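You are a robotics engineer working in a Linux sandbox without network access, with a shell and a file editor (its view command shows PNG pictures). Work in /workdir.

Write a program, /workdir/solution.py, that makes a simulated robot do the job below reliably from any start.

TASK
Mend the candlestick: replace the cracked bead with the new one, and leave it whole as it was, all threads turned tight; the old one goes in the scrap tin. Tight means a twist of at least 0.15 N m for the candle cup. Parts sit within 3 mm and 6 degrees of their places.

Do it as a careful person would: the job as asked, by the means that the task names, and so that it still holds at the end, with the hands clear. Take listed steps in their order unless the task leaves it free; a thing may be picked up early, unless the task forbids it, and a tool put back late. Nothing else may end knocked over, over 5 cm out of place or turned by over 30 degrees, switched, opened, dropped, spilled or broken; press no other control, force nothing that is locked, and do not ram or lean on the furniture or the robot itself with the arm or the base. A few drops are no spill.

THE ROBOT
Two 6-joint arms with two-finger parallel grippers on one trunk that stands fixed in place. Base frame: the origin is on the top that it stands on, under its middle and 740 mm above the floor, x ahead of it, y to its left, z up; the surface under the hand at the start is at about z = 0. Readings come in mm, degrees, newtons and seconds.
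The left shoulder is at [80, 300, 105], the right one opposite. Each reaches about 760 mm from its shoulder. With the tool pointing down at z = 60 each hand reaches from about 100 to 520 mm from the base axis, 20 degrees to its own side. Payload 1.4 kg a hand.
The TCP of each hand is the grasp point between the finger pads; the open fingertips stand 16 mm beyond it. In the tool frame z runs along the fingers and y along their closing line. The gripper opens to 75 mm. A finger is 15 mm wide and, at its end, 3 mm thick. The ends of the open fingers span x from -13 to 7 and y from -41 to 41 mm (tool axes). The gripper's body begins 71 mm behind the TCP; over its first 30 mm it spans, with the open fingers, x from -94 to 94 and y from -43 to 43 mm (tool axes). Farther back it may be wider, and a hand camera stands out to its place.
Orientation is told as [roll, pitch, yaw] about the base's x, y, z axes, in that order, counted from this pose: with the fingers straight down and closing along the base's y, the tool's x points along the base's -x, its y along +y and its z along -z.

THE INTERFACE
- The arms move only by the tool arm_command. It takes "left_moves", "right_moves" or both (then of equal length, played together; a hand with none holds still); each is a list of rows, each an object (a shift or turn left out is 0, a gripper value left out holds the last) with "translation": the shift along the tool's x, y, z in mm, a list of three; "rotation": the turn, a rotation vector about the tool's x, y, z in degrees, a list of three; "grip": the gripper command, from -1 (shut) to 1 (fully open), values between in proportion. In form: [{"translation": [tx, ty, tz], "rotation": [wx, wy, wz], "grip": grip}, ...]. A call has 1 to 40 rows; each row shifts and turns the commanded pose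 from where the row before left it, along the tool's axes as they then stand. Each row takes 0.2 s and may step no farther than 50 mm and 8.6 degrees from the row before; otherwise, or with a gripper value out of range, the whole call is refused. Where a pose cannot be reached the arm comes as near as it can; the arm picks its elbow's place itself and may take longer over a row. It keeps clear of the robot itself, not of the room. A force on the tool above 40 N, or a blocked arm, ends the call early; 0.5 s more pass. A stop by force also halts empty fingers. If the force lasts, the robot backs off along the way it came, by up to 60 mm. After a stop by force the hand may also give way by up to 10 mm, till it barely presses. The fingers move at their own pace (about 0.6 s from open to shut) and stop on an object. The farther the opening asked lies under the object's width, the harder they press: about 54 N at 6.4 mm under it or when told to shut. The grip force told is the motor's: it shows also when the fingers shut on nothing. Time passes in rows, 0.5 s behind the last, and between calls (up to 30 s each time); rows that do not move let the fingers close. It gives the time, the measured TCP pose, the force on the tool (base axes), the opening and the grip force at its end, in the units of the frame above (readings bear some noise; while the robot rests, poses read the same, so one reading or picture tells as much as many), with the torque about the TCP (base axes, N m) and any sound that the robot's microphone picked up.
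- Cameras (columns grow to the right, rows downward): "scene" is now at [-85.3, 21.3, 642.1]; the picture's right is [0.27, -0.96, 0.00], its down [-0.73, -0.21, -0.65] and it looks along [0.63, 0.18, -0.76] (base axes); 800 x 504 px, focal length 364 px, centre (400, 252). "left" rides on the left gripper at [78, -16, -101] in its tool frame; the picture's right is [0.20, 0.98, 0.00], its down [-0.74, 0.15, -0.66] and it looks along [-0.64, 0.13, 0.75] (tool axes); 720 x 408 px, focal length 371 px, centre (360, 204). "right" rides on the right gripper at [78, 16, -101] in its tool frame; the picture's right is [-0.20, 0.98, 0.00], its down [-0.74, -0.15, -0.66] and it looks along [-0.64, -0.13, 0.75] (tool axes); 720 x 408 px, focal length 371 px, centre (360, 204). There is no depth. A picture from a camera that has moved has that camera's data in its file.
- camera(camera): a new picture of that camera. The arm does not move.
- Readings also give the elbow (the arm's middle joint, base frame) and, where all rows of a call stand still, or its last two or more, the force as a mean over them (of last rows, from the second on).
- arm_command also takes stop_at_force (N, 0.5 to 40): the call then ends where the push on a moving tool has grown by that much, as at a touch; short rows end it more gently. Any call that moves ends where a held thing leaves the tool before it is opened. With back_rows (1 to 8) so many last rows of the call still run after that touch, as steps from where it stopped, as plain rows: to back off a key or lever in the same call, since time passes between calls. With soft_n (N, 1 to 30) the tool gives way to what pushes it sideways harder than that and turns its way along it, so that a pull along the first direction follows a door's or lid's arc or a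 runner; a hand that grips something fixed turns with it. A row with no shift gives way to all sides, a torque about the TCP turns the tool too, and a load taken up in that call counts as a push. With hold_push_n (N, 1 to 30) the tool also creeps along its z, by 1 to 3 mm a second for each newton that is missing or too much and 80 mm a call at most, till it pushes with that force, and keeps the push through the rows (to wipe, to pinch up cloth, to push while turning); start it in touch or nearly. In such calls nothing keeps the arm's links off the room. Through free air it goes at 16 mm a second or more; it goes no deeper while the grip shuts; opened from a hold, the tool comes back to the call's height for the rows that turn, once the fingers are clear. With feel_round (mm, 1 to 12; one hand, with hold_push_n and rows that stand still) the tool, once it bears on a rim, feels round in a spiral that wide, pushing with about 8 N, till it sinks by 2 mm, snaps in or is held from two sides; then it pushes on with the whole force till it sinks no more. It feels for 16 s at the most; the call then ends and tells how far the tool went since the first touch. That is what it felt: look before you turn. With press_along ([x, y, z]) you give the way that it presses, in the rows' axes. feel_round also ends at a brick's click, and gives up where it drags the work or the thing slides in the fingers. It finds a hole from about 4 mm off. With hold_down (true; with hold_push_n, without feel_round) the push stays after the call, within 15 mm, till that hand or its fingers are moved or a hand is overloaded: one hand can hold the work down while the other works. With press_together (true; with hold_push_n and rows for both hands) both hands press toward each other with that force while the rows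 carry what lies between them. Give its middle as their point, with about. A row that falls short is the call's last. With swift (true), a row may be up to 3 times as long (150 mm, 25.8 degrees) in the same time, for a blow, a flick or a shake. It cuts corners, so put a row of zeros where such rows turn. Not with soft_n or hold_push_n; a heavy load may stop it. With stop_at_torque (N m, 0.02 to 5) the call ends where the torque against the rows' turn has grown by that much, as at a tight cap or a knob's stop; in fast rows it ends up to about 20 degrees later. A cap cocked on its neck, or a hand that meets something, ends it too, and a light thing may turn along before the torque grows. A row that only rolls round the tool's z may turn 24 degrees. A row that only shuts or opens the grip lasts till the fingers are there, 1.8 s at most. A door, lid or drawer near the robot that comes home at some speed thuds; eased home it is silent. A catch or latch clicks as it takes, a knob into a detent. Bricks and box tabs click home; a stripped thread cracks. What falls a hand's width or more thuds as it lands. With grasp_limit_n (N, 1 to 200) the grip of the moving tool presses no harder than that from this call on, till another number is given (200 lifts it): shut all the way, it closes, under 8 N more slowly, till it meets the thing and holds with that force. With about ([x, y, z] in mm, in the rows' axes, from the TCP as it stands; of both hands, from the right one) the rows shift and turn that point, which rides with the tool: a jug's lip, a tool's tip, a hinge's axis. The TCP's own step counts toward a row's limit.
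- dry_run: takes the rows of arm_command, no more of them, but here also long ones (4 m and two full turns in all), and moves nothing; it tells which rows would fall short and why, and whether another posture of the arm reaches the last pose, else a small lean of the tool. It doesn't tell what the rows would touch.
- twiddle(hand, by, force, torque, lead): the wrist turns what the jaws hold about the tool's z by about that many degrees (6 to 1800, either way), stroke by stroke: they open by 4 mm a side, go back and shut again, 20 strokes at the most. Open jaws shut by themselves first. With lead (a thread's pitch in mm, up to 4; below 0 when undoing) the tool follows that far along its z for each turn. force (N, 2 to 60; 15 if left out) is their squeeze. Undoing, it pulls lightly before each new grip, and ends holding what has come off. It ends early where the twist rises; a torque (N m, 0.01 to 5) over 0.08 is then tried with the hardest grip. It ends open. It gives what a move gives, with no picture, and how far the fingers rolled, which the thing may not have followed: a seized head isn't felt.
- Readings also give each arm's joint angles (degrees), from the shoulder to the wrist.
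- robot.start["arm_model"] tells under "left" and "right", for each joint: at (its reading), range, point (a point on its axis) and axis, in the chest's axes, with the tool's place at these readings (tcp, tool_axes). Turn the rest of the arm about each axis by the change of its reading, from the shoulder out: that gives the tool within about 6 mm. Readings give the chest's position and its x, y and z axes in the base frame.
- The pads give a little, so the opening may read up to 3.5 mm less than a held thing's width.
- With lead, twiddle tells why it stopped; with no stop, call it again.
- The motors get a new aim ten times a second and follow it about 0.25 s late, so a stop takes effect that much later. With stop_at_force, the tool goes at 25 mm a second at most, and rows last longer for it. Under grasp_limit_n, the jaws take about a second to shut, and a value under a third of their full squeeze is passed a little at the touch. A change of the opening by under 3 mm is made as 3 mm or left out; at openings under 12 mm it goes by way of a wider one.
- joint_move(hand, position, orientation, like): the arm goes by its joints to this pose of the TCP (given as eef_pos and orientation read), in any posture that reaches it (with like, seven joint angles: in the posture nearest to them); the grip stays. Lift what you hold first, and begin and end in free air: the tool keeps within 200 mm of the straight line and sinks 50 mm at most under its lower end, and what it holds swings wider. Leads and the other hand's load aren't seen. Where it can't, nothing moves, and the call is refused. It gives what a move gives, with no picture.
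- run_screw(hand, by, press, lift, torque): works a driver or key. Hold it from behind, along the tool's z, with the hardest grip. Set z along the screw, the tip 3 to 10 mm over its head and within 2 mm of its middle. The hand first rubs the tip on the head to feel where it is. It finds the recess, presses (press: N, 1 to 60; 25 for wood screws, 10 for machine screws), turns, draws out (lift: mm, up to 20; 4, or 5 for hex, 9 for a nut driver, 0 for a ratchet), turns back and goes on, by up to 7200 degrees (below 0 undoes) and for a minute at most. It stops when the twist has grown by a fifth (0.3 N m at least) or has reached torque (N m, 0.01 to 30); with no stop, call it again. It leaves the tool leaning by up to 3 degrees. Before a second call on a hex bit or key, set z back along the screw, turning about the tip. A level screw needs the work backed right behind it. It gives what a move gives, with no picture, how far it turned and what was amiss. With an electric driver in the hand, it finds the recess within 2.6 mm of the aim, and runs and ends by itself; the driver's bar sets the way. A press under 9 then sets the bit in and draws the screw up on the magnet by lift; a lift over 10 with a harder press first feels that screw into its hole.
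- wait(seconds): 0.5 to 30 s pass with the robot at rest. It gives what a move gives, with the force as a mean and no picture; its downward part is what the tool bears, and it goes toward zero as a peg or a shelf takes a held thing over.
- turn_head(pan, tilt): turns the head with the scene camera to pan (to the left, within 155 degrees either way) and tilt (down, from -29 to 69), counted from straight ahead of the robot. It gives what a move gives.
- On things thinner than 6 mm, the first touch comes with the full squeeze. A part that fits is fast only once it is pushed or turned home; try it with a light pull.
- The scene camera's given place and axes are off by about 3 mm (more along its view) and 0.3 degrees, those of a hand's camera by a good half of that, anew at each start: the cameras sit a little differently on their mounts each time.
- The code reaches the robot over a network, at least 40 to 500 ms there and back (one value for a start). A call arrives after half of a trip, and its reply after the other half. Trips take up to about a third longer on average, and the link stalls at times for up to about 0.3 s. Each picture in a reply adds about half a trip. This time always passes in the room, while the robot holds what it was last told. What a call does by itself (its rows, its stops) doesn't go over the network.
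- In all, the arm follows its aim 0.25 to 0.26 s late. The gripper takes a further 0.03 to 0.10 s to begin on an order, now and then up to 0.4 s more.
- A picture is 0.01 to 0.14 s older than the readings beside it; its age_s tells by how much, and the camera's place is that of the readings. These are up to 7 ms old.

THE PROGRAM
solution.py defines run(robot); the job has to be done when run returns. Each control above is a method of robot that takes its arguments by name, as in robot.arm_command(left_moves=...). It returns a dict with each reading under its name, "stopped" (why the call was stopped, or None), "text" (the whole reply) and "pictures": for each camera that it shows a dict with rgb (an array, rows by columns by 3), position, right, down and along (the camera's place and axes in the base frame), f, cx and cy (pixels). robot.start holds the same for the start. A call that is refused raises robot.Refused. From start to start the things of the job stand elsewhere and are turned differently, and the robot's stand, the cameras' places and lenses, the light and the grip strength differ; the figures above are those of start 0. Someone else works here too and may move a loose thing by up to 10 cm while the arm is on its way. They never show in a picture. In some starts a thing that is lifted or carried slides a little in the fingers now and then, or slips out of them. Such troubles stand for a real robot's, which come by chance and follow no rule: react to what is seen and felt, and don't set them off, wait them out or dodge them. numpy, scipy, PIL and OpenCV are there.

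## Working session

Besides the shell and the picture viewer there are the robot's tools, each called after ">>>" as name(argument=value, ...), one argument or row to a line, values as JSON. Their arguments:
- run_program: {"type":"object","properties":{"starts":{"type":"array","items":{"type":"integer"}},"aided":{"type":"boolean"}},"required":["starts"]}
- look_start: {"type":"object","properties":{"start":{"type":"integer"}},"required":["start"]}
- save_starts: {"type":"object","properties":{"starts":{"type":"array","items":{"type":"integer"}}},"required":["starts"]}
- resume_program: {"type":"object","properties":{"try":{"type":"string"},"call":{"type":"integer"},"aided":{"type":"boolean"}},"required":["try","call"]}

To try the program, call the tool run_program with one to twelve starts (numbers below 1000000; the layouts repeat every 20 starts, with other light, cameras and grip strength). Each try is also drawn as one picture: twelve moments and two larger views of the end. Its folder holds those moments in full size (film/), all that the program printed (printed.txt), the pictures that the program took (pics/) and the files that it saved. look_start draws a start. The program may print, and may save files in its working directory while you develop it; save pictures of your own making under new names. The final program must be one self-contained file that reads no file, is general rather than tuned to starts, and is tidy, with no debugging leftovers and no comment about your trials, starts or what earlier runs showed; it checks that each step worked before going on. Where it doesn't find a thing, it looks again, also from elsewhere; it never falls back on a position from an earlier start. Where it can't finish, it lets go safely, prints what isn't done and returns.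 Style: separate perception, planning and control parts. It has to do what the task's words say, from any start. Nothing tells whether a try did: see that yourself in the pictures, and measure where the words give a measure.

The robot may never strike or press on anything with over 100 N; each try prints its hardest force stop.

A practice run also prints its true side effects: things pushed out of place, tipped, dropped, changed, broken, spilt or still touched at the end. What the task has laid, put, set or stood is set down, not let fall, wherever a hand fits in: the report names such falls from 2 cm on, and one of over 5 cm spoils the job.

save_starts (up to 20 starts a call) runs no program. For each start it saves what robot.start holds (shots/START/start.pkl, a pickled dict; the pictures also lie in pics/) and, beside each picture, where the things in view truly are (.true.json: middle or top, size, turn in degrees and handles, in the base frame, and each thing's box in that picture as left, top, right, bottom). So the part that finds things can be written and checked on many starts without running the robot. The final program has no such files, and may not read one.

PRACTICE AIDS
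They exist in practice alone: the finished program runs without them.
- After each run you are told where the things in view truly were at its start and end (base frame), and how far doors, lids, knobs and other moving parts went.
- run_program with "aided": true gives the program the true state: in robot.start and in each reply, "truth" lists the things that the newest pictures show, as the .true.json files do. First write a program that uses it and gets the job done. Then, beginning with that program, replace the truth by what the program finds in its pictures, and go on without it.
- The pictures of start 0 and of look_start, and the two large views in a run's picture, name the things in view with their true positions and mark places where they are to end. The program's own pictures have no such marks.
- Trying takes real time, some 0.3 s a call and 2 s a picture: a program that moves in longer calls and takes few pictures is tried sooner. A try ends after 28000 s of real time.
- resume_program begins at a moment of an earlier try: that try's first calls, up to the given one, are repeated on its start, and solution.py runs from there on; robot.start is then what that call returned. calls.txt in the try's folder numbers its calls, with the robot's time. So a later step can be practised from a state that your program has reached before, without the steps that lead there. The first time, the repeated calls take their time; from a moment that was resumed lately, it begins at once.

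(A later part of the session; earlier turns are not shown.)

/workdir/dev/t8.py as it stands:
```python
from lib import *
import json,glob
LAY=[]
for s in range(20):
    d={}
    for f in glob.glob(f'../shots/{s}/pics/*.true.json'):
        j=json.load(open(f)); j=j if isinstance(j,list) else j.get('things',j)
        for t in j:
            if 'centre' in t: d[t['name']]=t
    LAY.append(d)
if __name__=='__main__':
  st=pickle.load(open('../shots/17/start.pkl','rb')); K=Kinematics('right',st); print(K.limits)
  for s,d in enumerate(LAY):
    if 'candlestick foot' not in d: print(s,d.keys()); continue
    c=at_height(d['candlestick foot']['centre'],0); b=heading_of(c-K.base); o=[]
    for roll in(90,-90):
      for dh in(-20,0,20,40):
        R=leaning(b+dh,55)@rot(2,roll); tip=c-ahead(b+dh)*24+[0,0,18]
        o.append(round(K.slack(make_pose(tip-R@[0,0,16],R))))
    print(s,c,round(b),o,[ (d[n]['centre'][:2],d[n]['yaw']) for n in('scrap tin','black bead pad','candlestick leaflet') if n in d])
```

```bash
cd /workdir/dev; cat src/15_parts.py src/30_outlines.py src/40_things.py
```

```text
# ======================================================================================
# The candlestick: each piece is a turned shape, given as (radius, height) from below.
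# ======================================================================================


@dataclass(frozen=True, eq=False)
class Part:
    name: str
    flank: np.ndarray
    grip_height: float
    lean: float = 45.0            # of the fingers; a low part needs more, for the hand to clear the rod
    bore: float = 3.7             # radius of the opening in its top
    slide: float = 0.0            # the last bit of its way down the rod, which the hand does not carry it
    rests: tuple = (0, 90)        # the tilts at which it may lie on the table
    tipping: float = 126.0        # the greatest tilt from which it does not fall on its head
    colour: str = "silver"

    @property
    def height(self):
        return self.flank[-1, 1]

    @property
    def radius(self):
        return self.flank[:, 0].max()

    @property
    def profile(self):
        return np.vstack([(3.7, 0), self.flank, (self.bore, self.height)])

    def middle(self, pose):
        return apply(pose, self.height / 2 * UP)

    def depth(self, tilt):
        """How far it reaches below its middle at this tilt."""
        sine, cosine = np.abs(np.sin(np.radians(tilt))), np.cos(np.radians(tilt))
        return np.max((self.flank - (0, self.height / 2)) @ (sine, -cosine))

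    def may_be_left_at(self, tilt):
        """Whether it comes to rest gently from this tilt; it may tip over on to its side."""
        return np.abs(np.subtract(self.rests, tilt)).min() < 14 or 84 <= tilt <= self.tipping

    def posed(self, middle, tilt=0.0, heading=0.0):
        """Its pose with its middle here, and its top tilted toward the heading."""
        return make_pose(middle, rot(2, heading) @ rot(1, tilt)) @ make_pose(-self.height / 2 * UP)


def bead_flank(radius, height, flat):
    angles = np.linspace(-1, 1, 9) * np.arccos(flat / radius)
    return np.c_[radius * np.cos(angles), height / 2 * (1 + np.sin(angles) / np.sin(angles[-1]))]


FOOT = np.array([(47, 0), (47, 4.5), (44, 7.5), (35, 13), (24, 18), (14, 22.5), (12, 25), (12, 33),
                 (13.5, 33.5), (13.5, 36)])
ROD_RADIUS, ROD_TOP = 3.0, 170.0
COLLAR_FLANK = np.array([(14, 0), (14, 12)])

BEAD_RESTS = (0, 40, 65, 90)
OLD_BEAD = Part("cracked bead", bead_flank(17.7, 28, 6), 16, lean=57, rests=BEAD_RESTS, colour="green")
NEW_BEAD = Part("new bead", OLD_BEAD.flank, 16, lean=49, slide=11, rests=BEAD_RESTS, colour="green")
LOWER_COLLAR = Part("lower collar", COLLAR_FLANK, 12)
BALUSTER = Part("baluster", np.array([(11.5, 0), (11.5, 3), (8, 6), (9.2, 12), (13, 22), (14.9, 29), (14.5, 34),
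                                      (12.5, 38), (10, 40)]), 32, rests=(0, 84, 180))
UPPER_COLLAR = Part("upper collar", COLLAR_FLANK, 12)
RED_BEAD = Part("red bead", bead_flank(13, 20, 4.5), 13.5, rests=BEAD_RESTS, colour="red")
DRIP_PAN = Part("drip pan", np.array([(11, 0), (12, 3), (27, 7.5), (27, 13.5)]), 13, rests=(0, 25, 75, 180),
                tipping=92)
CUP = Part("candle cup", np.array([(11, 0), (11.5, 3), (14.8, 7.5), (14.8, 32), (17, 35), (17, 37.5)]), 34,
           bore=11.5, slide=4, rests=(0, 84, 180))
ABOVE_BEAD = [LOWER_COLLAR, BALUSTER, UPPER_COLLAR, RED_BEAD, DRIP_PAN]
AS_FOUND, MENDED = [OLD_BEAD, *ABOVE_BEAD, CUP], [NEW_BEAD, *ABOVE_BEAD, CUP]
THREAD_TURNS, THREAD_PITCH = 4, 1.0


def stack_height(parts):
    """Height above the table of the top of these parts, threaded on the foot in this order."""
    return FOOT[-1, 1] + sum(part.height for part in parts)


def upper_end(profile, height=128.0):
    first = np.argmax(profile[:, 1] > height)
    radius = np.interp(height, profile[first - 1:first + 1, 1], profile[first - 1:first + 1, 0])
    return np.vstack([(radius, height), profile[first:]])


def stack_profile(parts, cup_rise=0.0):
    pieces = [FOOT] + [part.flank + (0, stack_height(parts[:n]) + cup_rise * (part is CUP))
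                       for n, part in enumerate(parts)]
    top = pieces[-1][-1, 1]
    rod = [(ROD_RADIUS, top), (ROD_RADIUS, ROD_TOP - 1.5), (ROD_RADIUS - 1.5, ROD_TOP), (0, ROD_TOP)]
    return np.vstack(pieces + [[(CUP.bore, top)] if CUP in parts else rod])


@dataclass(frozen=True, eq=False)
class Box:
    """The tin or the pad: its outer size, the height of its floor, and where it stands."""

    size: tuple
    floor: float
    place: np.ndarray = (0, 0, 0)
    heading: float = 0.0

    @property
    def rim(self):
        """The ends of its four upper edges."""
        corners = np.array([(1, 1, 2), (-1, 1, 2), (-1, -1, 2), (1, -1, 2)]) * self.size / 2
        corners = self.place + corners @ rot(2, -self.heading)
        return np.stack([corners, np.roll(corners, 1, axis=0)], axis=1)

    def outside(self, points):
        """The level distance of each point from its sides; below 0 within them."""
        beyond = np.abs((points - self.place) @ rot(2, self.heading))[..., :2] - np.divide(self.size[:2], 2)
        return np.linalg.norm(np.maximum(beyond, 0), axis=-1) + np.minimum(beyond.max(axis=-1), 0)

    def gaps(self, points):
        outside, (to_floor, to_top) = self.outside(points), np.maximum(points[:, 2] - [[self.floor], [self.size[2]]], 0)
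        return np.minimum(np.hypot(np.maximum(outside, 0), to_floor),
                          np.hypot(np.maximum(np.abs(outside + 2) - 2, 0), to_top))


TIN, PAD = Box((110, 90, 28), 4), Box((90, 90, 8), 8)
# ======================================================================================
# Perception, part 2: fitting the outline of a turned shape to the edges in pictures.
# ======================================================================================


def outline(profile, eye, spacing=1.5):
    """The edges that an eye sees of a turned shape: points and directions, in the shape's frame."""
    profile = profile[np.r_[True, np.linalg.norm(np.diff(profile, axis=0), axis=1) > 1e-6]]
    steps = np.diff(profile, axis=0)
    normals = unit(steps)[:, ::-1] * (1, -1)
    distance, bearing = np.hypot(eye[0], eye[1]), np.arctan2(eye[1], eye[0])
    # A band between two corners faces the eye where  across * cos(angle from the eye) > rise.
    across = normals[:, 0] * distance
    rise = normals[:, 0] * profile[:-1, 0] + normals[:, 1] * (profile[:-1, 1] - eye[2])
    rows = []                                     # radius, height, angle, and the edge's direction
    for n, (radius, height) in enumerate(profile):
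        angles = np.linspace(-np.pi, np.pi, int(2 * np.pi * radius / spacing), endpoint=False)
        bands = slice(max(n - 1, 0), n + 1)
        facing = across[bands, None] * np.cos(angles) > rise[bands, None]
        sharp = len(facing) == 1 or normals[n - 1] @ normals[n] < 0.72
        rows += [(radius, height, angle, 0, 1, 0) for angle in angles[facing.any(0) & (sharp | ~facing.all(0))]]
    for n in np.flatnonzero(np.abs(rise) < across):
        count = max(1, round(np.linalg.norm(steps[n]) / spacing))
        rows += [(*(profile[n] + steps[n] * (k + 0.5) / count), side * np.arccos(rise[n] / across[n]),
                  steps[n, 0], 0, steps[n, 1]) for k in range(count) for side in (-1, 1)]
    radius, height, angle, outward, around, upward = np.array(rows).T
    c, s = np.cos(angle + bearing), np.sin(angle + bearing)
    points = np.c_[radius * c, radius * s, height]
    directions = unit(np.c_[outward * c - around * s, outward * s + around * c, upward])
    way = points[:, None] + unit(eye - points)[:, None] * np.geomspace(1.5, 120, 36)[:, None]
    reach = np.interp(way[..., 2], profile[:, 1] + 1e-6 * np.arange(len(profile)), profile[:, 0], 0, 0)
    seen = np.all(np.hypot(way[..., 0], way[..., 1]) > reach - 0.4, axis=1)
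    return points[seen], directions[seen]


class Edges:
    """The colour edges of one view, at several sharpnesses.

    Nothing can be seen in the hidden pixels; those that are taken show something else than what is sought.
    """

    def __init__(self, view, hidden, taken=False):
        self.view, self.hidden, self.taken = view, hidden, taken
        self.tensors = {}

    def without(self, taken):
        return Edges(self.view, self.hidden, taken)

    def _tensor(self, blur):
        """For each pixel xx, xy and yy of the colour's slope, scaled to about 1 on the crest of an edge."""
        if blur not in self.tensors:
            colour = cv2.GaussianBlur(self.view.rgb.astype(np.float32), (0, 0), blur)
            grey = colour.mean(axis=2, keepdims=True)
            x, y = (cv2.Sobel(colour - 0.6 * grey, cv2.CV_32F, n, 1 - n, ksize=1) * np.hypot(blur, 1.0)
                    / (grey + 0.25 * grey.mean()) for n in (1, 0))
            tensor = np.dstack([(x * x).sum(2), (x * y).sum(2), (y * y).sum(2)])
            strength = tensor[..., 0] + tensor[..., 2]
            strength = (strength + cv2.dilate(strength, np.ones((2 * round(blur) + 1,) * 2))) / 2
            tensor /= (strength + 0.05 * np.sqrt(strength) + 0.03 ** 2)[..., None]
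            tensor[self.hidden | self.taken] = 0
            self.tensors[blur] = tensor
        return self.tensors[blur]

    def sees(self, points):
        pixels = np.float32(self.view.project(points))[None]
        return cv2.remap(np.uint8(~self.hidden), pixels, None, cv2.INTER_NEAREST)[0] > 0

    def support(self, points, directions, shifts, blur):
        """For each shift of the edge points, how well each lies on an edge that runs its way."""
        along = unit(np.einsum("nij,nj->ni", pixel_slopes(self.view, points), directions)).astype(np.float32)
        local = (np.float32(apply(inverse(self.view.pose), points).T)
                 + np.float32(shifts @ self.view.pose[:3, :3])[..., None])
        flat = self.view.focal * local[:, :2] / np.maximum(local[:, 2:], 1)
        columns, rows = (np.float32(flat[:, n] + self.view.centre[n]) for n in (0, 1))
        xx, xy, yy = np.moveaxis(cv2.remap(self._tensor(blur), columns, rows, cv2.INTER_LINEAR), 2, 0)
        lengthwise = xx * along[:, 0] ** 2 + 2 * xy * along[:, 0] * along[:, 1] + yy * along[:, 1] ** 2
        return xx + yy - 2 * lengthwise


def outline_support(profile, pose, edges, shifts, blur_mm):
    """Mean support of what the views see of a shape's outline, for each of its shifts."""
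    total, count = np.zeros(len(shifts)), 0
    for view_edges in edges:
        eye = apply(inverse(pose), view_edges.view.origin)
        points, directions = outline(profile, eye, max(1.2, blur_mm))
        pixels = blur_mm * view_edges.view.focal / np.linalg.norm(eye)
        blur = 0.8 * 1.6 ** np.clip(round(np.log(pixels / 0.8) / np.log(1.6)), 0, 4)
        total += view_edges.support(apply(pose, points), directions @ pose[:3, :3].T, shifts, blur).sum(axis=1)
        count += len(points) * max(view_edges.sees(apply(pose, points)).mean(), 0.3)
    return total / count


def fit_outline(profile, pose, edges, reach, axes=None, finest=0.2, trust=0.0):
    """The pose of a shape that fits the views best, and how well (0 to 1).

    It is sought within reach (mm along the given axes, or else its own). A fit that lies more than
    a few millimetres from the given pose has to be better by the share trust.
    """
    spans, axes = np.array(reach, float), pose[:3, :3] if axes is None else axes
    step, best = max(0.5, 2 * finest), np.zeros(3)
    while np.prod(2 * (spans // step) + 1) > 4000:
        step *= 1.15
    ranges = [np.arange(-(span // step), span // step + 1) * step for span in spans]
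    while True:
        offsets = np.array(list(itertools.product(*ranges)))
        scores = outline_support(profile, pose, edges, offsets @ axes.T, 0.7 * step)
        nearness = np.exp(-np.sum((best + offsets) ** 2, axis=1) / 50)
        winner = np.argmax(scores * (1 + trust * nearness))
        pose, best = shifted(pose, axes @ offsets[winner]), best + offsets[winner]
        if step <= finest:
            return pose, scores[winner]
        step /= 2
        ranges = [[k * step for k in range(-3, 4) if abs(at + k * step) <= span] for at, span in zip(best, spans)]


def sight(profile, pose, edges, reach):
    """Like fit_outline in one view: reach is across it, along it and up."""
    return fit_outline(profile, pose, [edges], reach, rot(2, heading_of(pose[:3, 3] - edges.view.origin) - 90))


def fit_box(box, near, edges, reach=15):
    """The box set near this place, and turned, so that its rim lies on the edges in the view."""
    corners, sides = box.rim[:, 0], box.rim[:, 1] - box.rim[:, 0]
    rim = np.vstack([corners + sides * share for share in np.linspace(0.1, 0.9, 15)])
    steps = np.arange(-reach, reach + 1, 1.5)
    places = at_height(near, 0) + np.array(list(itertools.product(steps, steps, [0])))
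    headings = np.arange(0, 180, 3)
    scores = np.array([edges.support(rim @ turn, np.tile(unit(sides), (15, 1)) @ turn, places, 0.8).mean(axis=1)
                       for turn in (rot(2, -heading) for heading in headings)])
    heading, place = np.unravel_index(scores.argmax(), scores.shape)
    return replace(box, place=places[place], heading=headings[heading])
# ======================================================================================
# Perception, part 3: finding things on the table.
# ======================================================================================

LEAFLET_HALF_SIZE = np.array([235.0, 170.0])
WORK_AREA = [np.array([x, y, 0.0]) for x in range(110, 480, 90) for y in range(-160, 320, 90)]


def covered_by(view, spheres):
    """Mask of the pixels that these spheres (rows of x, y, z, radius) cover."""
    mask = np.zeros(view.rgb.shape[:2], np.uint8)
    depths = apply(inverse(view.pose), spheres[:, :3])[:, 2]
    for pixel, depth, radius in zip(view.project(spheres[:, :3]), depths, spheres[:, 3]):
        if depth > radius + 45:
            cv2.circle(mask, tuple(int(n) for n in pixel), int(1.2 * view.focal * radius / depth), 1, -1)
    return mask > 0


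def finger_mask(view):
    """Mask of what is as dark as the fingers, with its edges."""
    level = cv2.GaussianBlur(view.rgb.max(axis=2), (0, 0), 0.8)
    dark = np.uint8(level < 0.3 * np.percentile(level, 80))
    return cv2.dilate(cv2.morphologyEx(dark, cv2.MORPH_OPEN, np.ones((5, 5))), np.ones((7, 7))) > 0


def silhouettes(view, poses, boxes=()):
    """Mask of the parts that have these poses, with their edges, and of the rims of the boxes."""
    mask = np.zeros(view.rgb.shape[:2], np.uint8)
    bodies = [apply(pose, [radius * ahead(angle) + z * UP for radius, z in part.flank for angle in range(0, 360, 20)])
              for part, pose in poses.items()]
    bodies += [np.vstack([side, side - 8 * UP]) for box in boxes for side in box.rim]
    for points in bodies:
        if apply(inverse(view.pose), points)[:, 2].min() > 30:
            cv2.fillConvexPoly(mask, cv2.convexHull(np.int32(view.project(points))), 1)
    return cv2.dilate(mask, np.ones((7, 7))) > 0


def search_outline(profile, edges, places, reach):
    """The best fit of an upright shape within reach (mm) of any of these places."""
    fits = [fit_outline(profile, make_pose(place), edges, (reach, reach, 0), finest=1.5) for place in places]
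    return max(fits, key=lambda fit: fit[1])


def find_rod(profile, stick, edges):
    """The candlestick's place where the sights of two level views to its upper end cross.

    Its height is that which the second view gives it.
    """
    eyes, level = np.array([one.view.origin for one in edges]) * (1, 1, 0), stick[2]
    for reach in (15, 4):
        fits = [sight(upper_end(profile), make_pose(at_height(stick, level)), one, (reach, 0, 4.5)) for one in edges]
        places = np.array([pose[:3, 3] for pose, _ in fits])
        stick = at_height(crossing(eyes, places * (1, 1, 0) - eyes), places[1, 2])
    return stick, min(score for _, score in fits)


def find_in_jaws(part, pose, own_view, side_view, reach):
    """The pose of a held part by a view from the side, and by the hand's own view for its place across."""
    own, side = (Edges(view, finger_mask(view)) for view in (own_view, side_view))
    pose, score = fit_outline(part.profile, pose, [side], (reach, 0, 9), trust=0.5)
    own_pose, own_score = sight(part.profile, pose, own, (3, 0, 3))
    places = np.array([own_pose[:3, 3], pose[:3, 3]]) * (1, 1, 0)
    eyes = np.array([own_view.origin, side_view.origin]) * (1, 1, 0)
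    return shifted(pose, (crossing(eyes, places - eyes) - places[1]) / 2), (score + own_score) / 2


def find_lying(part, middle, edges, floor):
    """The pose of a part near this place, whichever way it lies.

    Each view is fitted by itself; the place is where their lines of sight cross. With one view, the part is
    taken to lie on the given level.
    """
    def fit(attitude, reach, finest):
        guess = middle
        if len(edges) == 1:
            guess = edges[0].view.on_level(edges[0].view.project(middle), floor + part.depth(attitude[0]))
        poses, scores = zip(*(fit_outline(part.profile, part.posed(guess, *attitude), [one], (reach, reach, 0),
                                          one.view.pose[:3, :3], finest) for one in edges))
        merit = np.mean(scores) * (1 + 0.1 * (attitude[0] == 0))
        merit += np.mean([0.1 * bore_darkness(part, pose, one.view) + 0.5 * closure(part, pose, one)
                          for pose, one in zip(poses, edges)])
        middles = np.array([part.middle(pose) for pose in poses])
        return merit, crossing(eyes, middles - eyes) if len(edges) > 1 else middles[0], attitude

    eyes = np.array([one.view.origin for one in edges])
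    resting = [(tilt, heading) for tilt in part.rests for heading in (range(0, 360, 20) if tilt % 180 else [0])]
    for reach, finest in ((18, 1), (7, 0.5)):
        fits = sorted((fit(attitude, reach, finest) for attitude in resting), key=lambda one: -one[0])
        _, middle, attitude = fits[0]
        resting = [(0, 0)] + [one[2] for one in fits[:10]]
    for step in (10, 5) if attitude[0] % 180 else ():
        near = itertools.product(*(angle + np.array([-step, 0, step]) for angle in attitude))
        _, middle, attitude = max((fit(one, 6, 0.5) for one in near), key=lambda one: one[0])
    return part.posed(middle, *attitude)


def closure(part, pose, edges):
    """The support of the weaker half of a part's outline in a view; a chance fit has it on one side only."""
    points, directions = outline(part.profile, apply(inverse(pose), edges.view.origin), 1.2)
    points, directions = apply(pose, points), directions @ pose[:3, :3].T
    support, seen = edges.support(points, directions, np.zeros((1, 3)), 0.8)[0], edges.sees(points)
    pixels = edges.view.project(points)
    sectors = np.degrees(np.arctan2(*(pixels - pixels.mean(axis=0)).T)) // 60
    means = [support[seen & (sectors == n)].mean() for n in range(-3, 3) if np.sum(seen & (sectors == n)) > 3]
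    return np.mean(sorted(means + [0] * (5 - len(means)))[:3])


def likeness(part, pose, edges, floor):
    """How surely (0 to 1) the views show this part lying in this pose on a floor of this height."""
    poses = [fit_outline(part.profile, pose, [one], (3, 3, 0), one.view.pose[:3, :3], 0.5)[0] for one in edges]
    bodies = [silhouettes(one.view, {part: pose}) & ~one.hidden for one in edges]
    share = np.mean([np.sum(colour_mask(one.view, part.colour)[body]) / (body.sum() + 1)
                     for one, body in zip(edges, bodies)])
    hovering = part.middle(pose)[2] - floor - part.depth(tilt_of(pose))
    if share < (0.1 if part.colour == "silver" else 0.3) or abs(hovering) > 16:
        return 0.0
    return np.mean([closure(part, own, one) for own, one in zip(poses, edges)])


def bore_darkness(part, pose, view):
    """How much darker than its surroundings (0 to 1) the view is where it should look into the bore."""
    facing = unit(view.origin - pose[:3, 3]) @ pose[:3, 2]
    ring = [radius * ahead(angle) for radius in (1, 7) for angle in range(0, 360, 45)]
    pixels = np.float32(view.project(apply(pose, ring + part.height * (facing > 0) * UP)))
    inner, outer = cv2.remap(view.rgb, pixels.reshape(2, 8, 2), None, cv2.INTER_LINEAR).max(axis=2).mean(axis=1)
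    return np.clip(1 - (inner + 1) / (outer + 1), 0, 1) * (abs(facing) > 0.2)


def bare_rod_support(edges, seat, length):
    """How well the view shows both edges of the bare rod, over this length above a place on it."""
    sideways = ahead(heading_of(seat - edges.view.origin) + 90)
    axis = seat + np.arange(2, length - 1.5, 0.5)[:, None] * UP
    shifts = np.arange(-2, 2.1, 0.25)[:, None] * sideways
    supports = [edges.support(axis + side * ROD_RADIUS * sideways, np.tile(UP, (len(axis), 1)), shifts, 0.8)
                for side in (-0.95, 0.95)]
    return np.mean(supports, axis=2).min(axis=0).max()


def sits_on_rod(part, seat, edges):
    """Whether the views show this part at this place, rather than bare rod (which the cup's flutes mimic)."""
    _, support = fit_outline(part.profile, make_pose(seat), edges, (1, 1, 3), finest=0.5)
    if part is not CUP:
        support -= np.mean([bare_rod_support(one, seat, part.height) for one in edges])
    return support > 0.15


def tints(view):
    """For each pixel the logarithms of its brightness, of red over blue, and of green over the two."""
    colour = np.log(cv2.GaussianBlur(view.rgb, (0, 0), 1.5) + 4.0)
    return colour.mean(axis=2), colour[..., 0] - colour[..., 2], colour[..., 1] - colour[..., ::2].mean(axis=2)


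def colour_mask(view, colour):
    if colour == "silver":
        level, warmth, greenness = tints(view)
        wood = warmth >= min(0.3, warmth.max())
        return ((level > np.median(level[wood & (level >= min(3.7, level[wood].max()))]) - 0.9)
                & (warmth < 0.55 * np.median(warmth[wood])) & (greenness < 0.15))
    red, green, blue = np.moveaxis(cv2.GaussianBlur(view.rgb, (0, 0), 1).astype(np.float32), 2, 0)
    mask = red > 2.2 * green + 8 if colour == "red" else green > 1.15 * np.maximum(red, blue) + 6
    return cv2.morphologyEx(mask.astype(np.uint8), cv2.MORPH_CLOSE, np.ones((5, 5), np.uint8))


def shows_tin(edges, place):
    """Whether the red of the tin reaches all round this place, as far as that can be seen."""
    rows, columns = np.nonzero(colour_mask(edges.view, "red"))
    pixels = np.c_[columns, rows]
    pixels = pixels[np.linalg.norm((edges.view.on_level(pixels, 15) - place)[:, :2], axis=1) < 95]
    ring = np.array([at_height(place + 32 * ahead(angle), z) for angle in range(0, 360, 15) for z in (4, 28)])
    seen = edges.view.project(ring[edges.sees(ring)])
    if len(pixels) < 1000 or len(seen) < 10:
        return False
    hull = cv2.convexHull(np.float32(pixels))
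    return np.mean([cv2.pointPolygonTest(hull, pixel, False) > 0 for pixel in seen]) > 0.9


def coloured_blobs(view, colour, height, leaflet):
    """Places and areas (square mm) of the red or green patches, taken to lie at this height."""
    blobs = []
    for contour in cv2.findContours(colour_mask(view, colour), cv2.RETR_EXTERNAL, cv2.CHAIN_APPROX_SIMPLE)[0]:
        pixels = cv2.convexHull(contour)[:, 0]
        moments = cv2.moments(np.float32(view.on_level(pixels, height)[:, :2]))
        if moments["m00"] > 100 and view.shows(pixels).all():
            place = np.array([moments["m10"], moments["m01"], 0]) / moments["m00"] + height * UP
            if np.linalg.norm(place) < 800 and not behind_leaflet(view.origin, place, leaflet):
                blobs.append((at_height(place, 0), moments["m00"]))
    return sorted(blobs, key=lambda blob: -blob[1])


def behind_leaflet(eye, point, leaflet):
    first, last = apply(inverse(leaflet), [eye, point])
    if not first[2] < 0 < last[2]:
        return False
    return np.all(np.abs(first + (last - first) * first[2] / (first[2] - last[2]))[:2] < LEAFLET_HALF_SIZE)


def find_tin(edges, leaflet):
    """The tin, if the view shows all of it."""
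    for place, area in coloured_blobs(edges.view, "red", 15, leaflet):
        round_it = np.array([place + 70 * ahead(angle) for angle in range(0, 360, 20)])
        if 7500 < area < 16000 and edges.sees(round_it).all():
            return fit_box(TIN, place, edges)
    return None


def find_green_beads(view, leaflet, least_area=350):
    """Places of the green beads; the cracked one shows less green than the new one does."""
    return [place for place, area in coloured_blobs(view, "green", 18, leaflet) if least_area < area < 4000]


def wood_mask(view):
    """Mask of what has the colour that most of the table before the robot has."""
    _, warmth, greenness = tints(view)
    places = view.on_level(np.indices(view.size).T, 0)
    middle = np.linalg.norm(places - (200, 0, 0), axis=2) < 200
    return ((np.abs(warmth - np.median(warmth[middle]) - 0.1) < 0.32)
            & (np.abs(greenness - np.median(greenness[middle])) < 0.1))


def changed_places(before, after, boxes):
    """Where something small lies that an earlier view from the same pose lacks, on the wood or the boxes."""
    first, last = (np.log(cv2.GaussianBlur(np.float32(one.view.rgb), (0, 0), 1) + 12) for one in (before, after))
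    change = np.uint8(np.clip(128 + 200 * (last - first), 0, 255))
    change = cv2.absdiff(change, cv2.medianBlur(change, 35)).max(axis=2) / 200
    places = after.view.on_level(np.indices(after.view.size).T, 12)
    ground = ndimage.binary_erosion(wood_mask(before.view), iterations=3)
    ground |= np.min([box.outside(places) for box in boxes], axis=0) < 25
    boldness = cv2.GaussianBlur(np.maximum(change - 0.05, 0) * (ground & ~before.hidden & ~before.taken), (0, 0), 4)
    peaks = (boldness == cv2.dilate(boldness, np.ones((15, 15)))) & (boldness > 0.008)
    return list(places[peaks][np.argsort(-boldness[peaks])])


class Tabletop:
    """Where the bare wood of the table has been seen."""

    CELL, CORNER, CELLS = 5.0, np.array([-100.0, -700.0]), (160, 280)

    def __init__(self):
        self.bare = np.zeros(self.CELLS, bool)
        self.points = np.dstack([*(np.indices(self.CELLS) * self.CELL + self.CORNER[:, None, None]),
                                 np.zeros(self.CELLS)])

    def add(self, view):
        self.bare |= cv2.remap(np.uint8(wood_mask(view)), np.float32(view.project(self.points)), None,
                               cv2.INTER_NEAREST) > 0

    def left_edge(self):
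        """How far to the left the table has been seen to reach; there it meets the wall."""
        strip = (self.points[:, 0, 0] > 380) & (self.points[:, 0, 0] < 600)
        return max(self.points[0, self.bare[strip].mean(axis=0) > 0.5, 1], default=0)

    def are_bare(self, places, radius):
        """For each place, whether the wood has been seen all round it."""
        disc = cv2.getStructuringElement(cv2.MORPH_ELLIPSE, (2 * round(radius / self.CELL) + 1,) * 2)
        share = cv2.filter2D(np.float32(self.bare), -1, disc / disc.sum(), borderType=cv2.BORDER_CONSTANT)
        return ndimage.map_coordinates(share, ((places[:, :2] - self.CORNER) / self.CELL).T, order=0) > 0.96
```

```bash
cd /workdir/dev; cat replay.py lib.py ed.py; cat lg.sh; ls; ls exp
```

```text
"""Replays the close looks of logged searches with the present code."""
from rec import *
import re,lib,collections
PARTS = {p.name: p for p in AS_FOUND + [NEW_BEAD]}
TRUE = {'lower collar': 'silver collar', 'upper collar': 'silver collar', 'baluster': 'silver baluster', 'red bead': 'jasper bead'}
def _rich(x):
    if isinstance(x, tuple) and x[:1] == ('PART',): return PARTS[x[1]]
    if isinstance(x, tuple) and x[:1] == ('BOX',): return Box(**x[1])
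    if isinstance(x, list): return [_rich(v) for v in x]
    if isinstance(x, dict): return {_rich(k): _rich(v) for k, v in x.items()}
    return x
def collect():
  cases=[]
  for d in sorted(glob.glob('../runs/04[4-9]*')+glob.glob('../runs/05*')):
    run=os.path.basename(d)
    if not os.path.exists(d+'/log.pkl'): continue
    REC,files=load(run)
    off=np.median([apply(f['pose'],[0,0,85])-f['truth']['centre'] for f in REC['fits'] if f['who'] in('locate_stick','confirm_stick') and f['truth']] or [[0,0,0]],axis=0)
    first={}
    for f in REC['fits']:
        if f['who'].startswith('lying'): first.setdefault(f['views'][0][0],f)
    call=None; seen=set()
    for l in open(d+'/log.txt'):
        m=re.match(r'\[(\d+) \d+s\] (\w+) ?(.*)',l)
        if m: call=(int(m[1]),m[3].strip(),m[2]) if m[2] in('find_on_table','take_from_table') else None
        m=re.match(r'   lying .*#\[(\d+)',l)
        if m and call and int(m[1]) not in seen and int(m[1]) in first:
            n=int(m[1]); seen.add(n); f=first[n]; ks=[k for k in REC['states'] if k<=call[0]]
            if not ks or call[1] not in PARTS: continue
            part=PARTS[call[1]]; place=part.middle(f['guess']); st=REC['states'][max(ks)]
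            key=(call[2],part.name,tuple((place[:2]/8).round()),len(f['views']))
            if key in seen: continue
            seen.add(key); cases.append(dict(run=run,how=call[2],part=part.name,place=place,views=f['views'],files=[files[v[0]-1] for v in f['views']],lay=st['lay'],T=st['T'],off=off))
  pickle.dump(cases,open('/tmp/cases.pkl','wb')); print(len(cases),collections.Counter(c['how'] for c in cases))
def setup(c):
    S=Scout.__new__(Scout); S.leads=[]; S.layout=Layout(LEAFLET_ABOUT,Tabletop(),[],{}); vars(S.layout).update(_rich(c['lay'])); vars(S.layout.tabletop).update(c['T'])
    edges=[edges_of({v[0]-1:f},v) for v,f in zip(c['views'],c['files'])]; S._look_at=lambda *a,**k:edges
    return S,edges
def judge(c,part,pose,S):
    ts={(t['name'],tuple(t['centre'])):t for v in c['views'] for t in v[5] if 'centre' in t and t['name']==TRUE.get(part.name,part.name) and t['centre'][2]<38}.values()
    ts=[t for t in ts if not any(o is not part and o.flank is part.flank and apart(o.middle(p),t['centre']+c['off'])<12 for o,p in S.layout.loose.items())]
    t=min(ts,key=lambda t:apart(c['place'],t['centre']+c['off']),default=None); d=t and apart(c['place'],t['centre']+c['off'])
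    if pose is None: return ('MISS' if t and d<45 else 'none'),(d and round(d),t and t['tilt'])
    if not t: return 'FALSE',part.middle(pose).round()
    err=np.linalg.norm(part.middle(pose)-c['off']-t['centre']); dt=abs(tilt_of(pose)-t['tilt'])
    if 'collar' in part.name or 'bead' in part.name: dt=min(dt,abs(180-tilt_of(pose)-t['tilt']))
    return ('ok' if err<8 and dt<13 else 'POOR' if err<20 else 'FALSE'),(round(err,1),round(tilt_of(pose)),t['tilt'])
def one(k,c):
    S,edges=setup(c); part=PARTS[c['part']]; t0=time.time()
    if c['how']=='find_on_table': S.layout.loose.pop(part,None); S._finds_near(part,at_height(c['place'],12))
    else:
        try: S.locate_part(part)
        except Trouble: pass
    res=judge(c,part,S.layout.loose.get(part),S)
    print(k,res[0],c['run'],c['how'][:4],part.name.replace(' ','_'),[v[0] for v in c['views']],res[1],*map(float,lib.NOTE),round(time.time()-t0),flush=True)
if __name__=='__main__':
    if sys.argv[1]=='collect': collect()
    else:
        cases=pickle.load(open('/tmp/cases.pkl','rb'))
        ks=range(int(sys.argv[2]),len(cases),2) if sys.argv[1]=='half' else map(int,sys.argv[1:])
        for k in ks: one(k,cases[k])
import glob,os
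_d=os.path.dirname(os.path.abspath(__file__))
exec(compile(''.join(open(f).read() for f in sorted(glob.glob(_d+'/src/*.py'))),'solution_src','exec'))
import pickle,time,sys
np.set_printoptions(suppress=True,linewidth=200,precision=2)
NOTE=[]
def sub(f,a,b):
    f='/workdir/dev/src/'+f; s=open(f).read(); assert s.count(a)==1,(f,a,s.count(a)); open(f,'w').write(s.replace(a,b))
def between(f,a,b,new):
    f='/workdir/dev/src/'+f; s=open(f).read(); i=s.index(a); j=s.index(b,i) if b else len(s); open(f,'w').write(s[:i]+new+s[j:])
G,PA,CA,OU,TH,PL,AR,SC,JO='10_geometry.py 15_parts.py 20_calibration.py 30_outlines.py 40_things.py 50_planning.py 60_arm.py 70_scout.py 80_job.py'.split()
#!/bin/bash
# lg.sh RUN [pattern]: compact log
grep -E "^\[|Trouble|>>|!!|passes|offset${2:+|$2}" /workdir/runs/$1/log.txt | cut -c1-150 | awk '/^\[/{l=$0; next} {if(l)print l; l=""; print}'
ba.py
ba2.py
bak
base.py
e1.py
e2.py
ed.py
exp
fitm.py
fitm2.py
kin.py
lg.sh
lib.py
lyall.sh
mk.sh
mkr.sh
ov.py
plot.py
py
rec.py
replay.py
rpall.sh
sheet.py
sim.py
simall.sh
src
src_v1
st.py
t10.py
t11.py
t12.py
t13.py
t14.py
t15.py
t16.py
t17.py
t18.py
t19.py
t20.py
t21.py
t22.py
t23.py
t24.py
t25.py
t26.py
t27.py
t28.py
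t29.py
t3.py
t30.py
t31.py
t32.py
t33.py
t34.py
t35.py
t36.py
t37.py
t38.py
t4.py
t40.py
t41.py
t42.py
t43.py
t44.py
t45.py
t46.py
t47.py
t48.py
t49.py
t5.py
t50.py
t51.py
t52.py
t53.py
t54.py
t55.py
t56.py
t57.py
t58.py
t59.py
t6.py
t60.py
t7.py
t8.py
t9.py
t_cal.py
t_tip.py
t_tip2.py
x.sh
x2.sh
c2.py
common.py
drops.py
e10.py
e11.py
e12.py
e13.py
e14.py
e15.py
e16.py
e17.py
e18.py
e3.py
e4.py
e5.py
e6.py
e7.py
e8.py
e9.py
hand0.py
harness.py
x_one.py
x_probe.py
x_tight.py
```

```bash
cd /workdir/dev; for s in 47 48 49 51; do echo == $s; grep -E "^(Trouble|DROP|SLIP|CUP|END|Not|CRASH)" ../runs/046_start$s/log.txt | cut -c1-200; done
```

```text
== 47
SLIP ['silver collar'] [311.5, 114.1, 162.4] [([318.0, 118.0, 70.0], 0), ([318.0, 118.0, 122.0], 0)]
Trouble: stopped in row 5 (left hand): the held thing left the tool.
SLIP ['silver collar'] [309.3, 116.4, 161.3] [([317.0, 118.0, 70.0], 0), ([303.0, 509.0, 6.0], 0)]
Trouble: stopped in row 18 (left hand): the held thing left the tool.
DROP new bead [310. 126. 249.] [([529.0, 397.0, 15.0], 171)]
Trouble: dropped.
DROP baluster [232. 537.  83.] [([215.0, 533.0, 14.0], 84)]
Trouble: dropped.
DROP red bead [319. 123. 210.] [([408.0, 68.0, 12.0], 137)]
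Trouble: dropped.
SLIP ['drip pan'] [361.0, 270.8, 161.5] [([370.0, 226.0, 11.0], 170)]
Trouble: stopped in row 9 (left hand): the held thing left the tool.
Trouble: the candlestick is not where it was.
Trouble: the candlestick is not where it was.
Trouble: the hands have no room at the candlestick.
Trouble: the hands have no room at the candlestick.
Trouble: the hands have no room at the candlestick.
Trouble: the hands have no room at the candlestick.
Trouble: the hands have no room at the candlestick.
Trouble: the hands have no room at the candlestick.
Trouble: the hands have no room at the candlestick.
Trouble: the hands have no room at the candlestick.
Not done: the candle cup is not on the rod; the candle cup has not been turned tight.
END 724 1499.2 175 cpu 138
== 48
DROP candle cup [300. 226. 241.] [([186.0, 218.0, 16.0], 84)]
Trouble: dropped.
Trouble: the candle cup is not where it was.
Trouble: the candle cup is not where it was.
Trouble: the candle cup is not where it was.
Trouble: the candle cup is not where it was.
Trouble: the hands have no room at the candle cup.
DROP drip pan [271. 159. 191.] [([304.0, 149.0, 7.0], 0)]
Trouble: dropped.
Trouble: the drip pan is not where it was.
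DROP new bead [323. 225.  89.] [([332.0, 220.0, 22.0], 0)]
Trouble: dropped.
Trouble: the hands have no room at the candle cup.
Trouble: the candle cup is not where it was.
Trouble: the candle cup is not where it was.
Trouble: the candle cup is not where it was.
Trouble: the candle cup is not where it was.
Trouble: the hands have no room at the candle cup.
Trouble: the hands have no room at the candle cup.
Not done: the candle cup is not on the rod; the candle cup has not been turned tight.
END 809 1947.3 238 cpu 386
== 49
DROP candle cup [329. 196. 181.] [([119.0, 284.0, 15.0], 85)]
Trouble: dropped.
Trouble: the hands have no room at the candle cup.
DROP upper collar [188.  97. 201.] [([168.0, 95.0, 70.0], 0), ([264.0, 122.0, 14.0], 180)]
Trouble: dropped.
Trouble: the upper collar is not where it was.
Trouble: the jaws missed the upper collar.
Trouble: the lower collar is not where it was.
Trouble: the hands have no room at the lower collar.
Trouble: the hands have no room at the lower collar.
Trouble: the hands have no room at the lower collar.
Trouble: the lower collar is not where it was.
Trouble: the upper collar is not where it was.
Trouble: the jaws missed the upper collar.
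Trouble: the hands have no room at the upper collar.
Trouble: the hands have no room at the upper collar.
Trouble: the hands have no room at the upper collar.
Trouble: the hands have no room at the upper collar.
Not done: the upper collar is not on the rod; the red bead is not on the rod; the drip pan is not on the rod; the candle cup is not on the rod; the candle cup has not been turned tight.
END 646 1563.6 182 cpu 193
== 51
DROP upper collar [261. 114. 185.] [([202.0, 73.0, 70.0], 0), ([270.0, 111.0, 6.0], 0)]
Trouble: dropped.
DROP baluster [227.  99. 218.] [([371.0, 97.0, 13.0], 84)]
Trouble: dropped.
Trouble: the baluster is not where it was.
DROP lower collar [235. 106. 189.] [([270.0, 123.0, 14.0], 90), ([303.0, 522.0, 6.0], 0)]
Trouble: dropped.
Trouble: the jaws missed the lower collar.
Trouble: the lower collar is not where it was.
Trouble: the left hand has no clear way.
Trouble: the left hand has no clear way.
Trouble: the left hand has no clear way.
Trouble: the left hand has no clear way.
Trouble: the left hand has no clear way.
Trouble: the left hand has no clear way.
Trouble: the left hand has no clear way.
Trouble: the left hand has no clear way.
Trouble: the left hand has no clear way.
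Trouble: the left hand has no clear way.
Not done: the lower collar is not on the rod; the baluster is not on the rod; the upper collar is not on the rod; the red bead is not on the rod; the drip pan is not on the rod; the candle cup is not 
END 719 1905.3 185 cpu 380
```

```bash
cd /workdir/dev; grep -n -B14 -m2 "no clear way" ../runs/046_start51/log.txt | cut -c1-170; cat st.py; cat t55.py; cat sim.py | head -80
```

```text
416-   lying lower collar tilt 90 h -45 (0.8s) #[170, 171] 0.38 at [250.1 126.2  13.1] d [-25.8  -1.7   7.1] | silver collar err [-15.6  -1.1  -0.9] t90 y45.0
417-   lying lower collar tilt 90 h -45 (1.2s) #[170, 171] 0.42 at [249.9 125.9  13.1] d [-4.5  3.9  6. ] | silver collar err [-15.9  -1.4  -0.9] t90 y45.0
418-   lying candle cup tilt 69 h 130 (1.3s) #[170, 171] 0.23 at [273.5  97.7  -1.2] d [ 19.1 -24.2   4.4] | silver collar err [ -7.8 -11.9  -8.5] t90 y45.0
419-   lying drip pan tilt 25 h -15 (1.7s) #[170, 171] 0.21 at [253.  140.5  -1.8] d [-1.4 18.5 -8.2] | silver collar err [-14.3  16.7  -9.7] t90 y45.0
420-   lying baluster tilt 74 h 160 (1.1s) #[170, 171] 0.26 at [277.2 114.3   6.6] d [22.8 -7.6 13.5] | silver collar err [-10.9  -2.1  -1.9] t90 y45.0
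421-   confirm_part #[172] 0.46 at [254.7 128.3  11. ] d [ 4.5  2.1 -2.1] | silver collar err [-11.1   1.1  -3. ] t90 y45.0
422-   width -0.3000000000000007
423-[660 1728s] park right lower collar
424-   confirm_part #[173] 0.67 at [ 299.2 -319.9    0. ] d [0.1 0.4 0. ] | silver collar err [-11.8   0.1   0. ] t180 y-44.0
425-[669 1754s] take_from_table lower collar
426-   lying lower collar tilt 0 h 0 (0.8s) #[174, 175] 0.51 at [ 299.9 -319.8   -4.6] d [ 0.7  0.1 -4.6] | silver collar err [-11.1   0.2  -4.6] t180 y-44.0
427-   confirm_part #[176] 0.51 at [ 300.  -319.9   -3.8] d [ 0.1 -0.1  0.8] | silver collar err [-11.    0.1  -3.8] t180 y-44.0
428-   width -1.1000000000000014
429-[682 1787s] thread_on right lower collar
430:Trouble: the left hand has no clear way.
--
439-   find_rod #[181] 0.40 at [189.5  66.1  -0.8] d [ 0.   0.  -3.6] | candlestick foot err [-10.5  -1.9  -0.8] t0 y-67.0
440-   find_rod #[182] 0.46 at [189.5  66.1   1.2] d [ 0.   0.  -1.6] | candlestick foot err [-10.5  -1.9   1.2] t0 y-67.0
441-   find_in_jaws #[182] 0.28 at [189.3  65.7 179.5] d [-0.1 -0.2 -1. ] | silver collar err [-9.7 -1.3 -0.5] t179 y-12.0
442-   find_in_jaws #[181] 0.27 at [189.5  65.6 179.7] d [ 0.2 -0.1  0.2] | silver collar err [-9.5 -2.4 -0.3] t179 y-12.0
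443-   offset [-0.1 -0.4  8.3] ('true', ([-1., -1.]), np.float64(10.0), 179) hold [-0.9 -0.7  3.9]
444-[701 1841s] _feel_for_hole right  lower collar
445-   feel [-106.8   54.4  -18.6] goal [-108.    53.2] [-0.4, -0.5, -0.3] None
446-   feel [-106.8   54.4  -18.7] goal [-108.    53.2] [-0.2, -0.9, 0.7] None
447-   passes 1 [-0.3 -0.2 -9.5]
448-   find_rod #[183] 0.42 at [189.   66.3  -1.7] d [ 0.   0.  -4.5] | candlestick foot err [-11.   -1.7  -1.7] t0 y-67.0
449-   find_rod #[184] 0.53 at [189.   66.3  -1.7] d [ 0.   0.  -4.5] | candlestick foot err [-11.   -1.7  -1.7] t0 y-67.0
450-   find_in_jaws #[184] 0.24 at [188.9  66.8 160. ] d [ 0.2  0.7 -1.3] | silver collar err [-11.1  -1.1   0. ] t180 y-12.0
451-   find_in_jaws #[183] 0.26 at [189.5  66.5 159.7] d [ 0.6 -0.3 -0.4] | silver collar err [-10.5  -1.4  -0.3] t180 y-12.0
452-   offset [ 0.2  0.4 -8.3] ('true', ([0., 0.]), np.float64(-10.0), 180) hold [-3.7 -1.   2.1]
453:Trouble: the left hand has no clear way.
from sim import *
PARTS = {p.name: p for p in AS_FOUND + [NEW_BEAD]}
def _rich(x):
    if isinstance(x, tuple) and x[:1] == ('PART',): return PARTS[x[1]]
    if isinstance(x, tuple) and x[:1] == ('BOX',): return Box(**x[1])
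    if isinstance(x, list): return [_rich(v) for v in x]
    if isinstance(x, dict): return {_rich(k): _rich(v) for k, v in x.items()}
    return x
def state(run,call):
    old=pickle.load(open(f'../runs/{run}/log.pkl','rb')); R,M=world(int(run.split('start')[1]))
    for n,o in dict(M=M,S=M.scout,lay=M.layout,T=M.layout.tabletop,L=M.left,R=M.right,KL=M.left.model,KR=M.right.model).items(): vars(o).update(_rich(old['states'][call][n]))
    for a in M.arms:
        P=a.model.chain(a.goal)[0]; R.P[a.side]=a.aim=P; R.r[a.side+'_eef_pos']=P[:3,3]; R.r[a.side+'_orientation']=Rotation.from_matrix(P[:3,:3]@FINGERS_DOWN).as_euler('xyz',degrees=True); a.reply=R.r
    return R,M
from sim import *
import collections
def settle(part,pose):
    t=tilt_of(pose)
    if t<15: return pose
    r=part.rests
    if part in(BALUSTER,CUP): t2=180 if t>140 else 84
    elif part is DRIP_PAN: t2=0 if t<87 else 90 if t<99 else 180
    elif part.flank is COLLAR_FLANK: t2=90 if abs(t-90)<20 else 0
    else: t2=t if t<90 else 180-t
    h=heading_of(pose[:3,2])+180*(t>90 and t2<90 and part not in (BALUSTER,CUP))
    return part.posed(at_height(part.middle(pose),part.depth(t2)),t2,h)
def trial(seed,k,n):
    rng=np.random.default_rng(seed*100+k); R,M=world(seed); lay=M.layout; S=M.scout
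    while not M.scrapped: M.next_step()
    base=(list(lay.threaded),dict(lay.loose)); 
    for i in range(n):
        c=int(rng.choice(7,p=[.1,.1,.25,.05,.1,.15,.25])); part=MENDED[c]; lay.threaded[:]=MENDED[:c]; lay.loose.clear(); lay.loose.update({p:v for p,v in base[1].items() if p in MENDED[c+1:]})
        for a in M.arms: a.held=None; a.way_out=None; a.move(S.plan[a].swing(a.goal_pose,S.plan[a].high_pose(35)),75)
        home=base[1][part][:3,3]
        while True:
            p=at_height(lay.stick+(home-lay.stick)*rng.uniform()+rng.normal(0,45,3),0)
            if lay.gaps(p[None]+3*UP)[0]>max(part.radius,part.height/2)+1 and p[1]<lay.wall-25 and p[0]>0 and apply(inverse(lay.leaflet),p)[2]<-25: break
        t=rng.choice([r for r in part.rests if r not in(25,75)]); lay.loose[part]=part.posed(p+part.depth(t)*UP,t,rng.uniform(0,360)*(t%180>0))
        M.taken_from={}; hist=[]; t0=time.time(); res='ok'
        try:
            for step in range(16):
                h=[a for a in M.arms if a.held]
                if h and M._held_fit_for_rod(h[0]): break
                M.next_step()
                if part in lay.loose: t1=tilt_of(lay.loose[part]); lay.loose[part]=settle(part,lay.loose[part]); hist.append(f'{t1:.0f}')
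                else: h=[a for a in M.arms if a.held][0]; hist.append(h.side[0]+('E' if by_ends(h.hold) else f'{upright_lean(h.hold):.0f}'))
            else: res='LOOP'
        except Trouble as e: res='FAIL '+str(e)
        print(seed,part.name.replace(' ','_'),t,p[:2].round(),'gap',round(lay.gaps(p[None]+3*UP,[part])[0]),res,len(hist),' '.join(hist),round(time.time()-t0),flush=True)
for s in map(int,sys.argv[1:]): trial(s,0,8)
"""Offline planner test: a kinematic robot, with perception replaced by the layout's truth."""
from t8 import *
import traceback
class Fake:
    class Refused(Exception): pass
    def __init__(s,seed):
        s.start=dict(pickle.load(open(f'../shots/{seed%20}/start.pkl','rb'))); s.r=dict(s.start,stopped=None,text=''); s.calls=0; s.rows=0; s.pics=0
        s.P={k:read_tool_pose(s.start,k) for k in('left','right')}; s.M=None; s.turn=0
    def arm_command(s,left_moves=None,right_moves=None,**kw):
        k='left' if left_moves else 'right'; s.calls+=1; r=dict(s.r,stopped=None); h0=heading_of(s.P[k][:3,2])
        for row in left_moves or right_moves:
            s.rows+=1; s.P[k]=s.P[k]@make_pose(row.get('translation',[0,0,0]),from_rotvec(row.get('rotation',[0,0,0])))
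            if 'grip' in row: r[k+'_grip_width']=(row['grip']+1)*37.5+(10 if 'grasp_limit_n' in kw else 0)
        r['left_wrist_torque']=[0,0,.4*(s.turn>1460)]
        if 'stop_at_torque' in kw:
            s.turn+=abs(h0-heading_of(s.P[k][:3,2]))
            if s.turn>1460: r['stopped']='torque'
        r[k+'_eef_pos']=s.P[k][:3,3]; r[k+'_orientation']=Rotation.from_matrix(s.P[k][:3,:3]@FINGERS_DOWN).as_euler('xyz',degrees=True); s.r=r; return r
def world(seed,moves=None):
    d=LAY[seed%20]; R=Fake(seed); M=Mender(R); S=M.scout; lay=M.layout; t=d['candlestick leaflet']
    lay.leaflet=make_pose(t['centre'],rot(2,t['yaw']+90)@rot(1,30)@np.array([[0,0,1],[-1,0,0],[0,-1,0.]]))
    T=lay.tabletop; T.bare[:]=(T.points[...,1]<(535 if seed%20==9 else 620))&(T.points[...,0]<640)&(T.points[...,0]>-50)
    g=lambda n,z=0: at_height(d[n]['centre'],z)+(moves or {}).get(n,0)
    lay.loose[NEW_BEAD]=make_pose(g('black bead pad',8)); lay.stick=g('candlestick foot'); lay.tin,lay.pad=[replace(b,place=g(n),heading=d[n]['yaw']) for b,n in((TIN,'scrap tin'),(PAD,'black bead pad'))]
    def look(a): R.pics+=1; return type('V',(),dict(origin=apply(a.pose,a.model.mount[:3,3])))
    lay.wall=T.left_edge(); M.calibrated=M.surveyed=True; S.finds_in_tin=lambda:True
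    for a in S.arms:
        a.look=lambda a=a:look(a); a.friction=a.FRICTION=np.full(6,1e-3); a.BACKLASH=np.zeros(6); a._give=lambda m:np.full(6,1e-6)
        a.move(S.plan[a].swing(a.goal_pose,S.plan[a].high_pose(35)))
    S.edges=lambda *v:None
    def locate_part(part,rivals=()): n=len(S._look_at(part.middle(lay.loose[part]),260,(32,44,22,56,70),[part])); R.few+=n<2
    R.few=0; S.locate_part=locate_part; S.locate_tin=lambda:None; S.locate_at_tip=lambda a,reach:(lay.stick,a.pose@a.hold); S._scene_view=lambda:None; M._feel_for_hole=lambda a,p:None
    return R,M
fit_outline=lambda prof,pose,*a,**k:(pose,.6); sight=fit_outline; sits_on_rod=shows_tin=lambda *a:True
import lib
for n in('fit_outline','sight','sits_on_rod','shows_tin'): setattr(lib,n,globals()[n])
def chart(lay,s):
    im=np.full((260,380,3),255,np.uint8); px=lambda p:(int((650-p[1])/2.5),int((600-p[0])/2.5))
    for x,y,r,t in lay.posts(): cv2.circle(im,px((x,y)),int(r/2.5),(0,0,0),1)
    cv2.line(im,*[px(apply(lay.leaflet,[x,150,0])) for x in(-210,210)],(255,0,0),2)
    for k,p in enumerate(list(lay.loose.values())[1:]): cv2.putText(im,str(k),px(p[:3,3]+[-10,10,0]),0,.4,(0,0,255))
    cv2.putText(im,str(s),(3,15),0,.5,(0,0,0)); cv2.rectangle(im,(0,0),(379,259),(0,0,0)); return im
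def one(seed,moves=None):
    R,M=world(seed,moves); t0=time.time(); notes=[]; slow=[]; R.tm={}
    for a,p in M.plan.items():
        def wrap(p=p,f=p.route,w=p.watch_pose,st=p.stroke):
            def route(g,o):
                t=time.time(); r=f(g,o); slow.append((round(time.time()-t,1),len(r or []),(round(min(p.gaps([g],o)[0],99)),sys._getframe(2).f_code.co_name))); return r
            def watch(o):
                r=w(o)
                if sys._getframe(1).f_code.co_name=='thread_on': notes.append(None if r is None else round(heading_of(r[:3,2])-heading_of(o[:3,2])))
                return r
            def stroke():
                r=st(); notes.append(r and ('stroke',round(r[1]-r[0]))); return r
            p.route,p.watch_pose,p.stroke=route,watch,stroke
            for nm in ('parking_pose','table_grip'):
                def timed(*a,f=getattr(p,nm),nm=nm):
                    t=time.time(); r=f(*a); R.tm[nm]=max(R.tm.get(nm,0),round(time.time()-t,1)); return r
                setattr(p,nm,timed)
        wrap()
    try:
        M.scout.locate_stick(); n=0
        while not M.done:
            M.next_step(); n+=1; assert n<60
            if M.scrapped and not hasattr(M,'im'): M.im=chart(M.layout,seed); R.tm['spots']=[(round(M.plan[M.left].bearing(p[:3,3])),round(apart(p[:3,3],M.left.model.base))) for p in list(M.layout.loose.values())[1:]]; cv2.imwrite(f'/tmp/lay{seed}.png',M.im)
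        res='ok'
    except Trouble as e: res=f'FAIL {e} threaded {len(M.layout.threaded)} '+' '.join(f.name for f in traceback.extract_tb(e.__traceback__)[2:4])
    print(seed,M.layout.stick[:2],res,R.calls,R.rows,R.pics,'few',R.few,notes,'slowest',max(slow or [0]),'legs',max([s[1] for s in slow]+[0]),'gap',min([s[2] for s in slow]+[(99,'')]),R.tm,round(time.time()-t0),flush=True)
if __name__=='__main__':
    for s in map(int,sys.argv[1:]): one(s)
```

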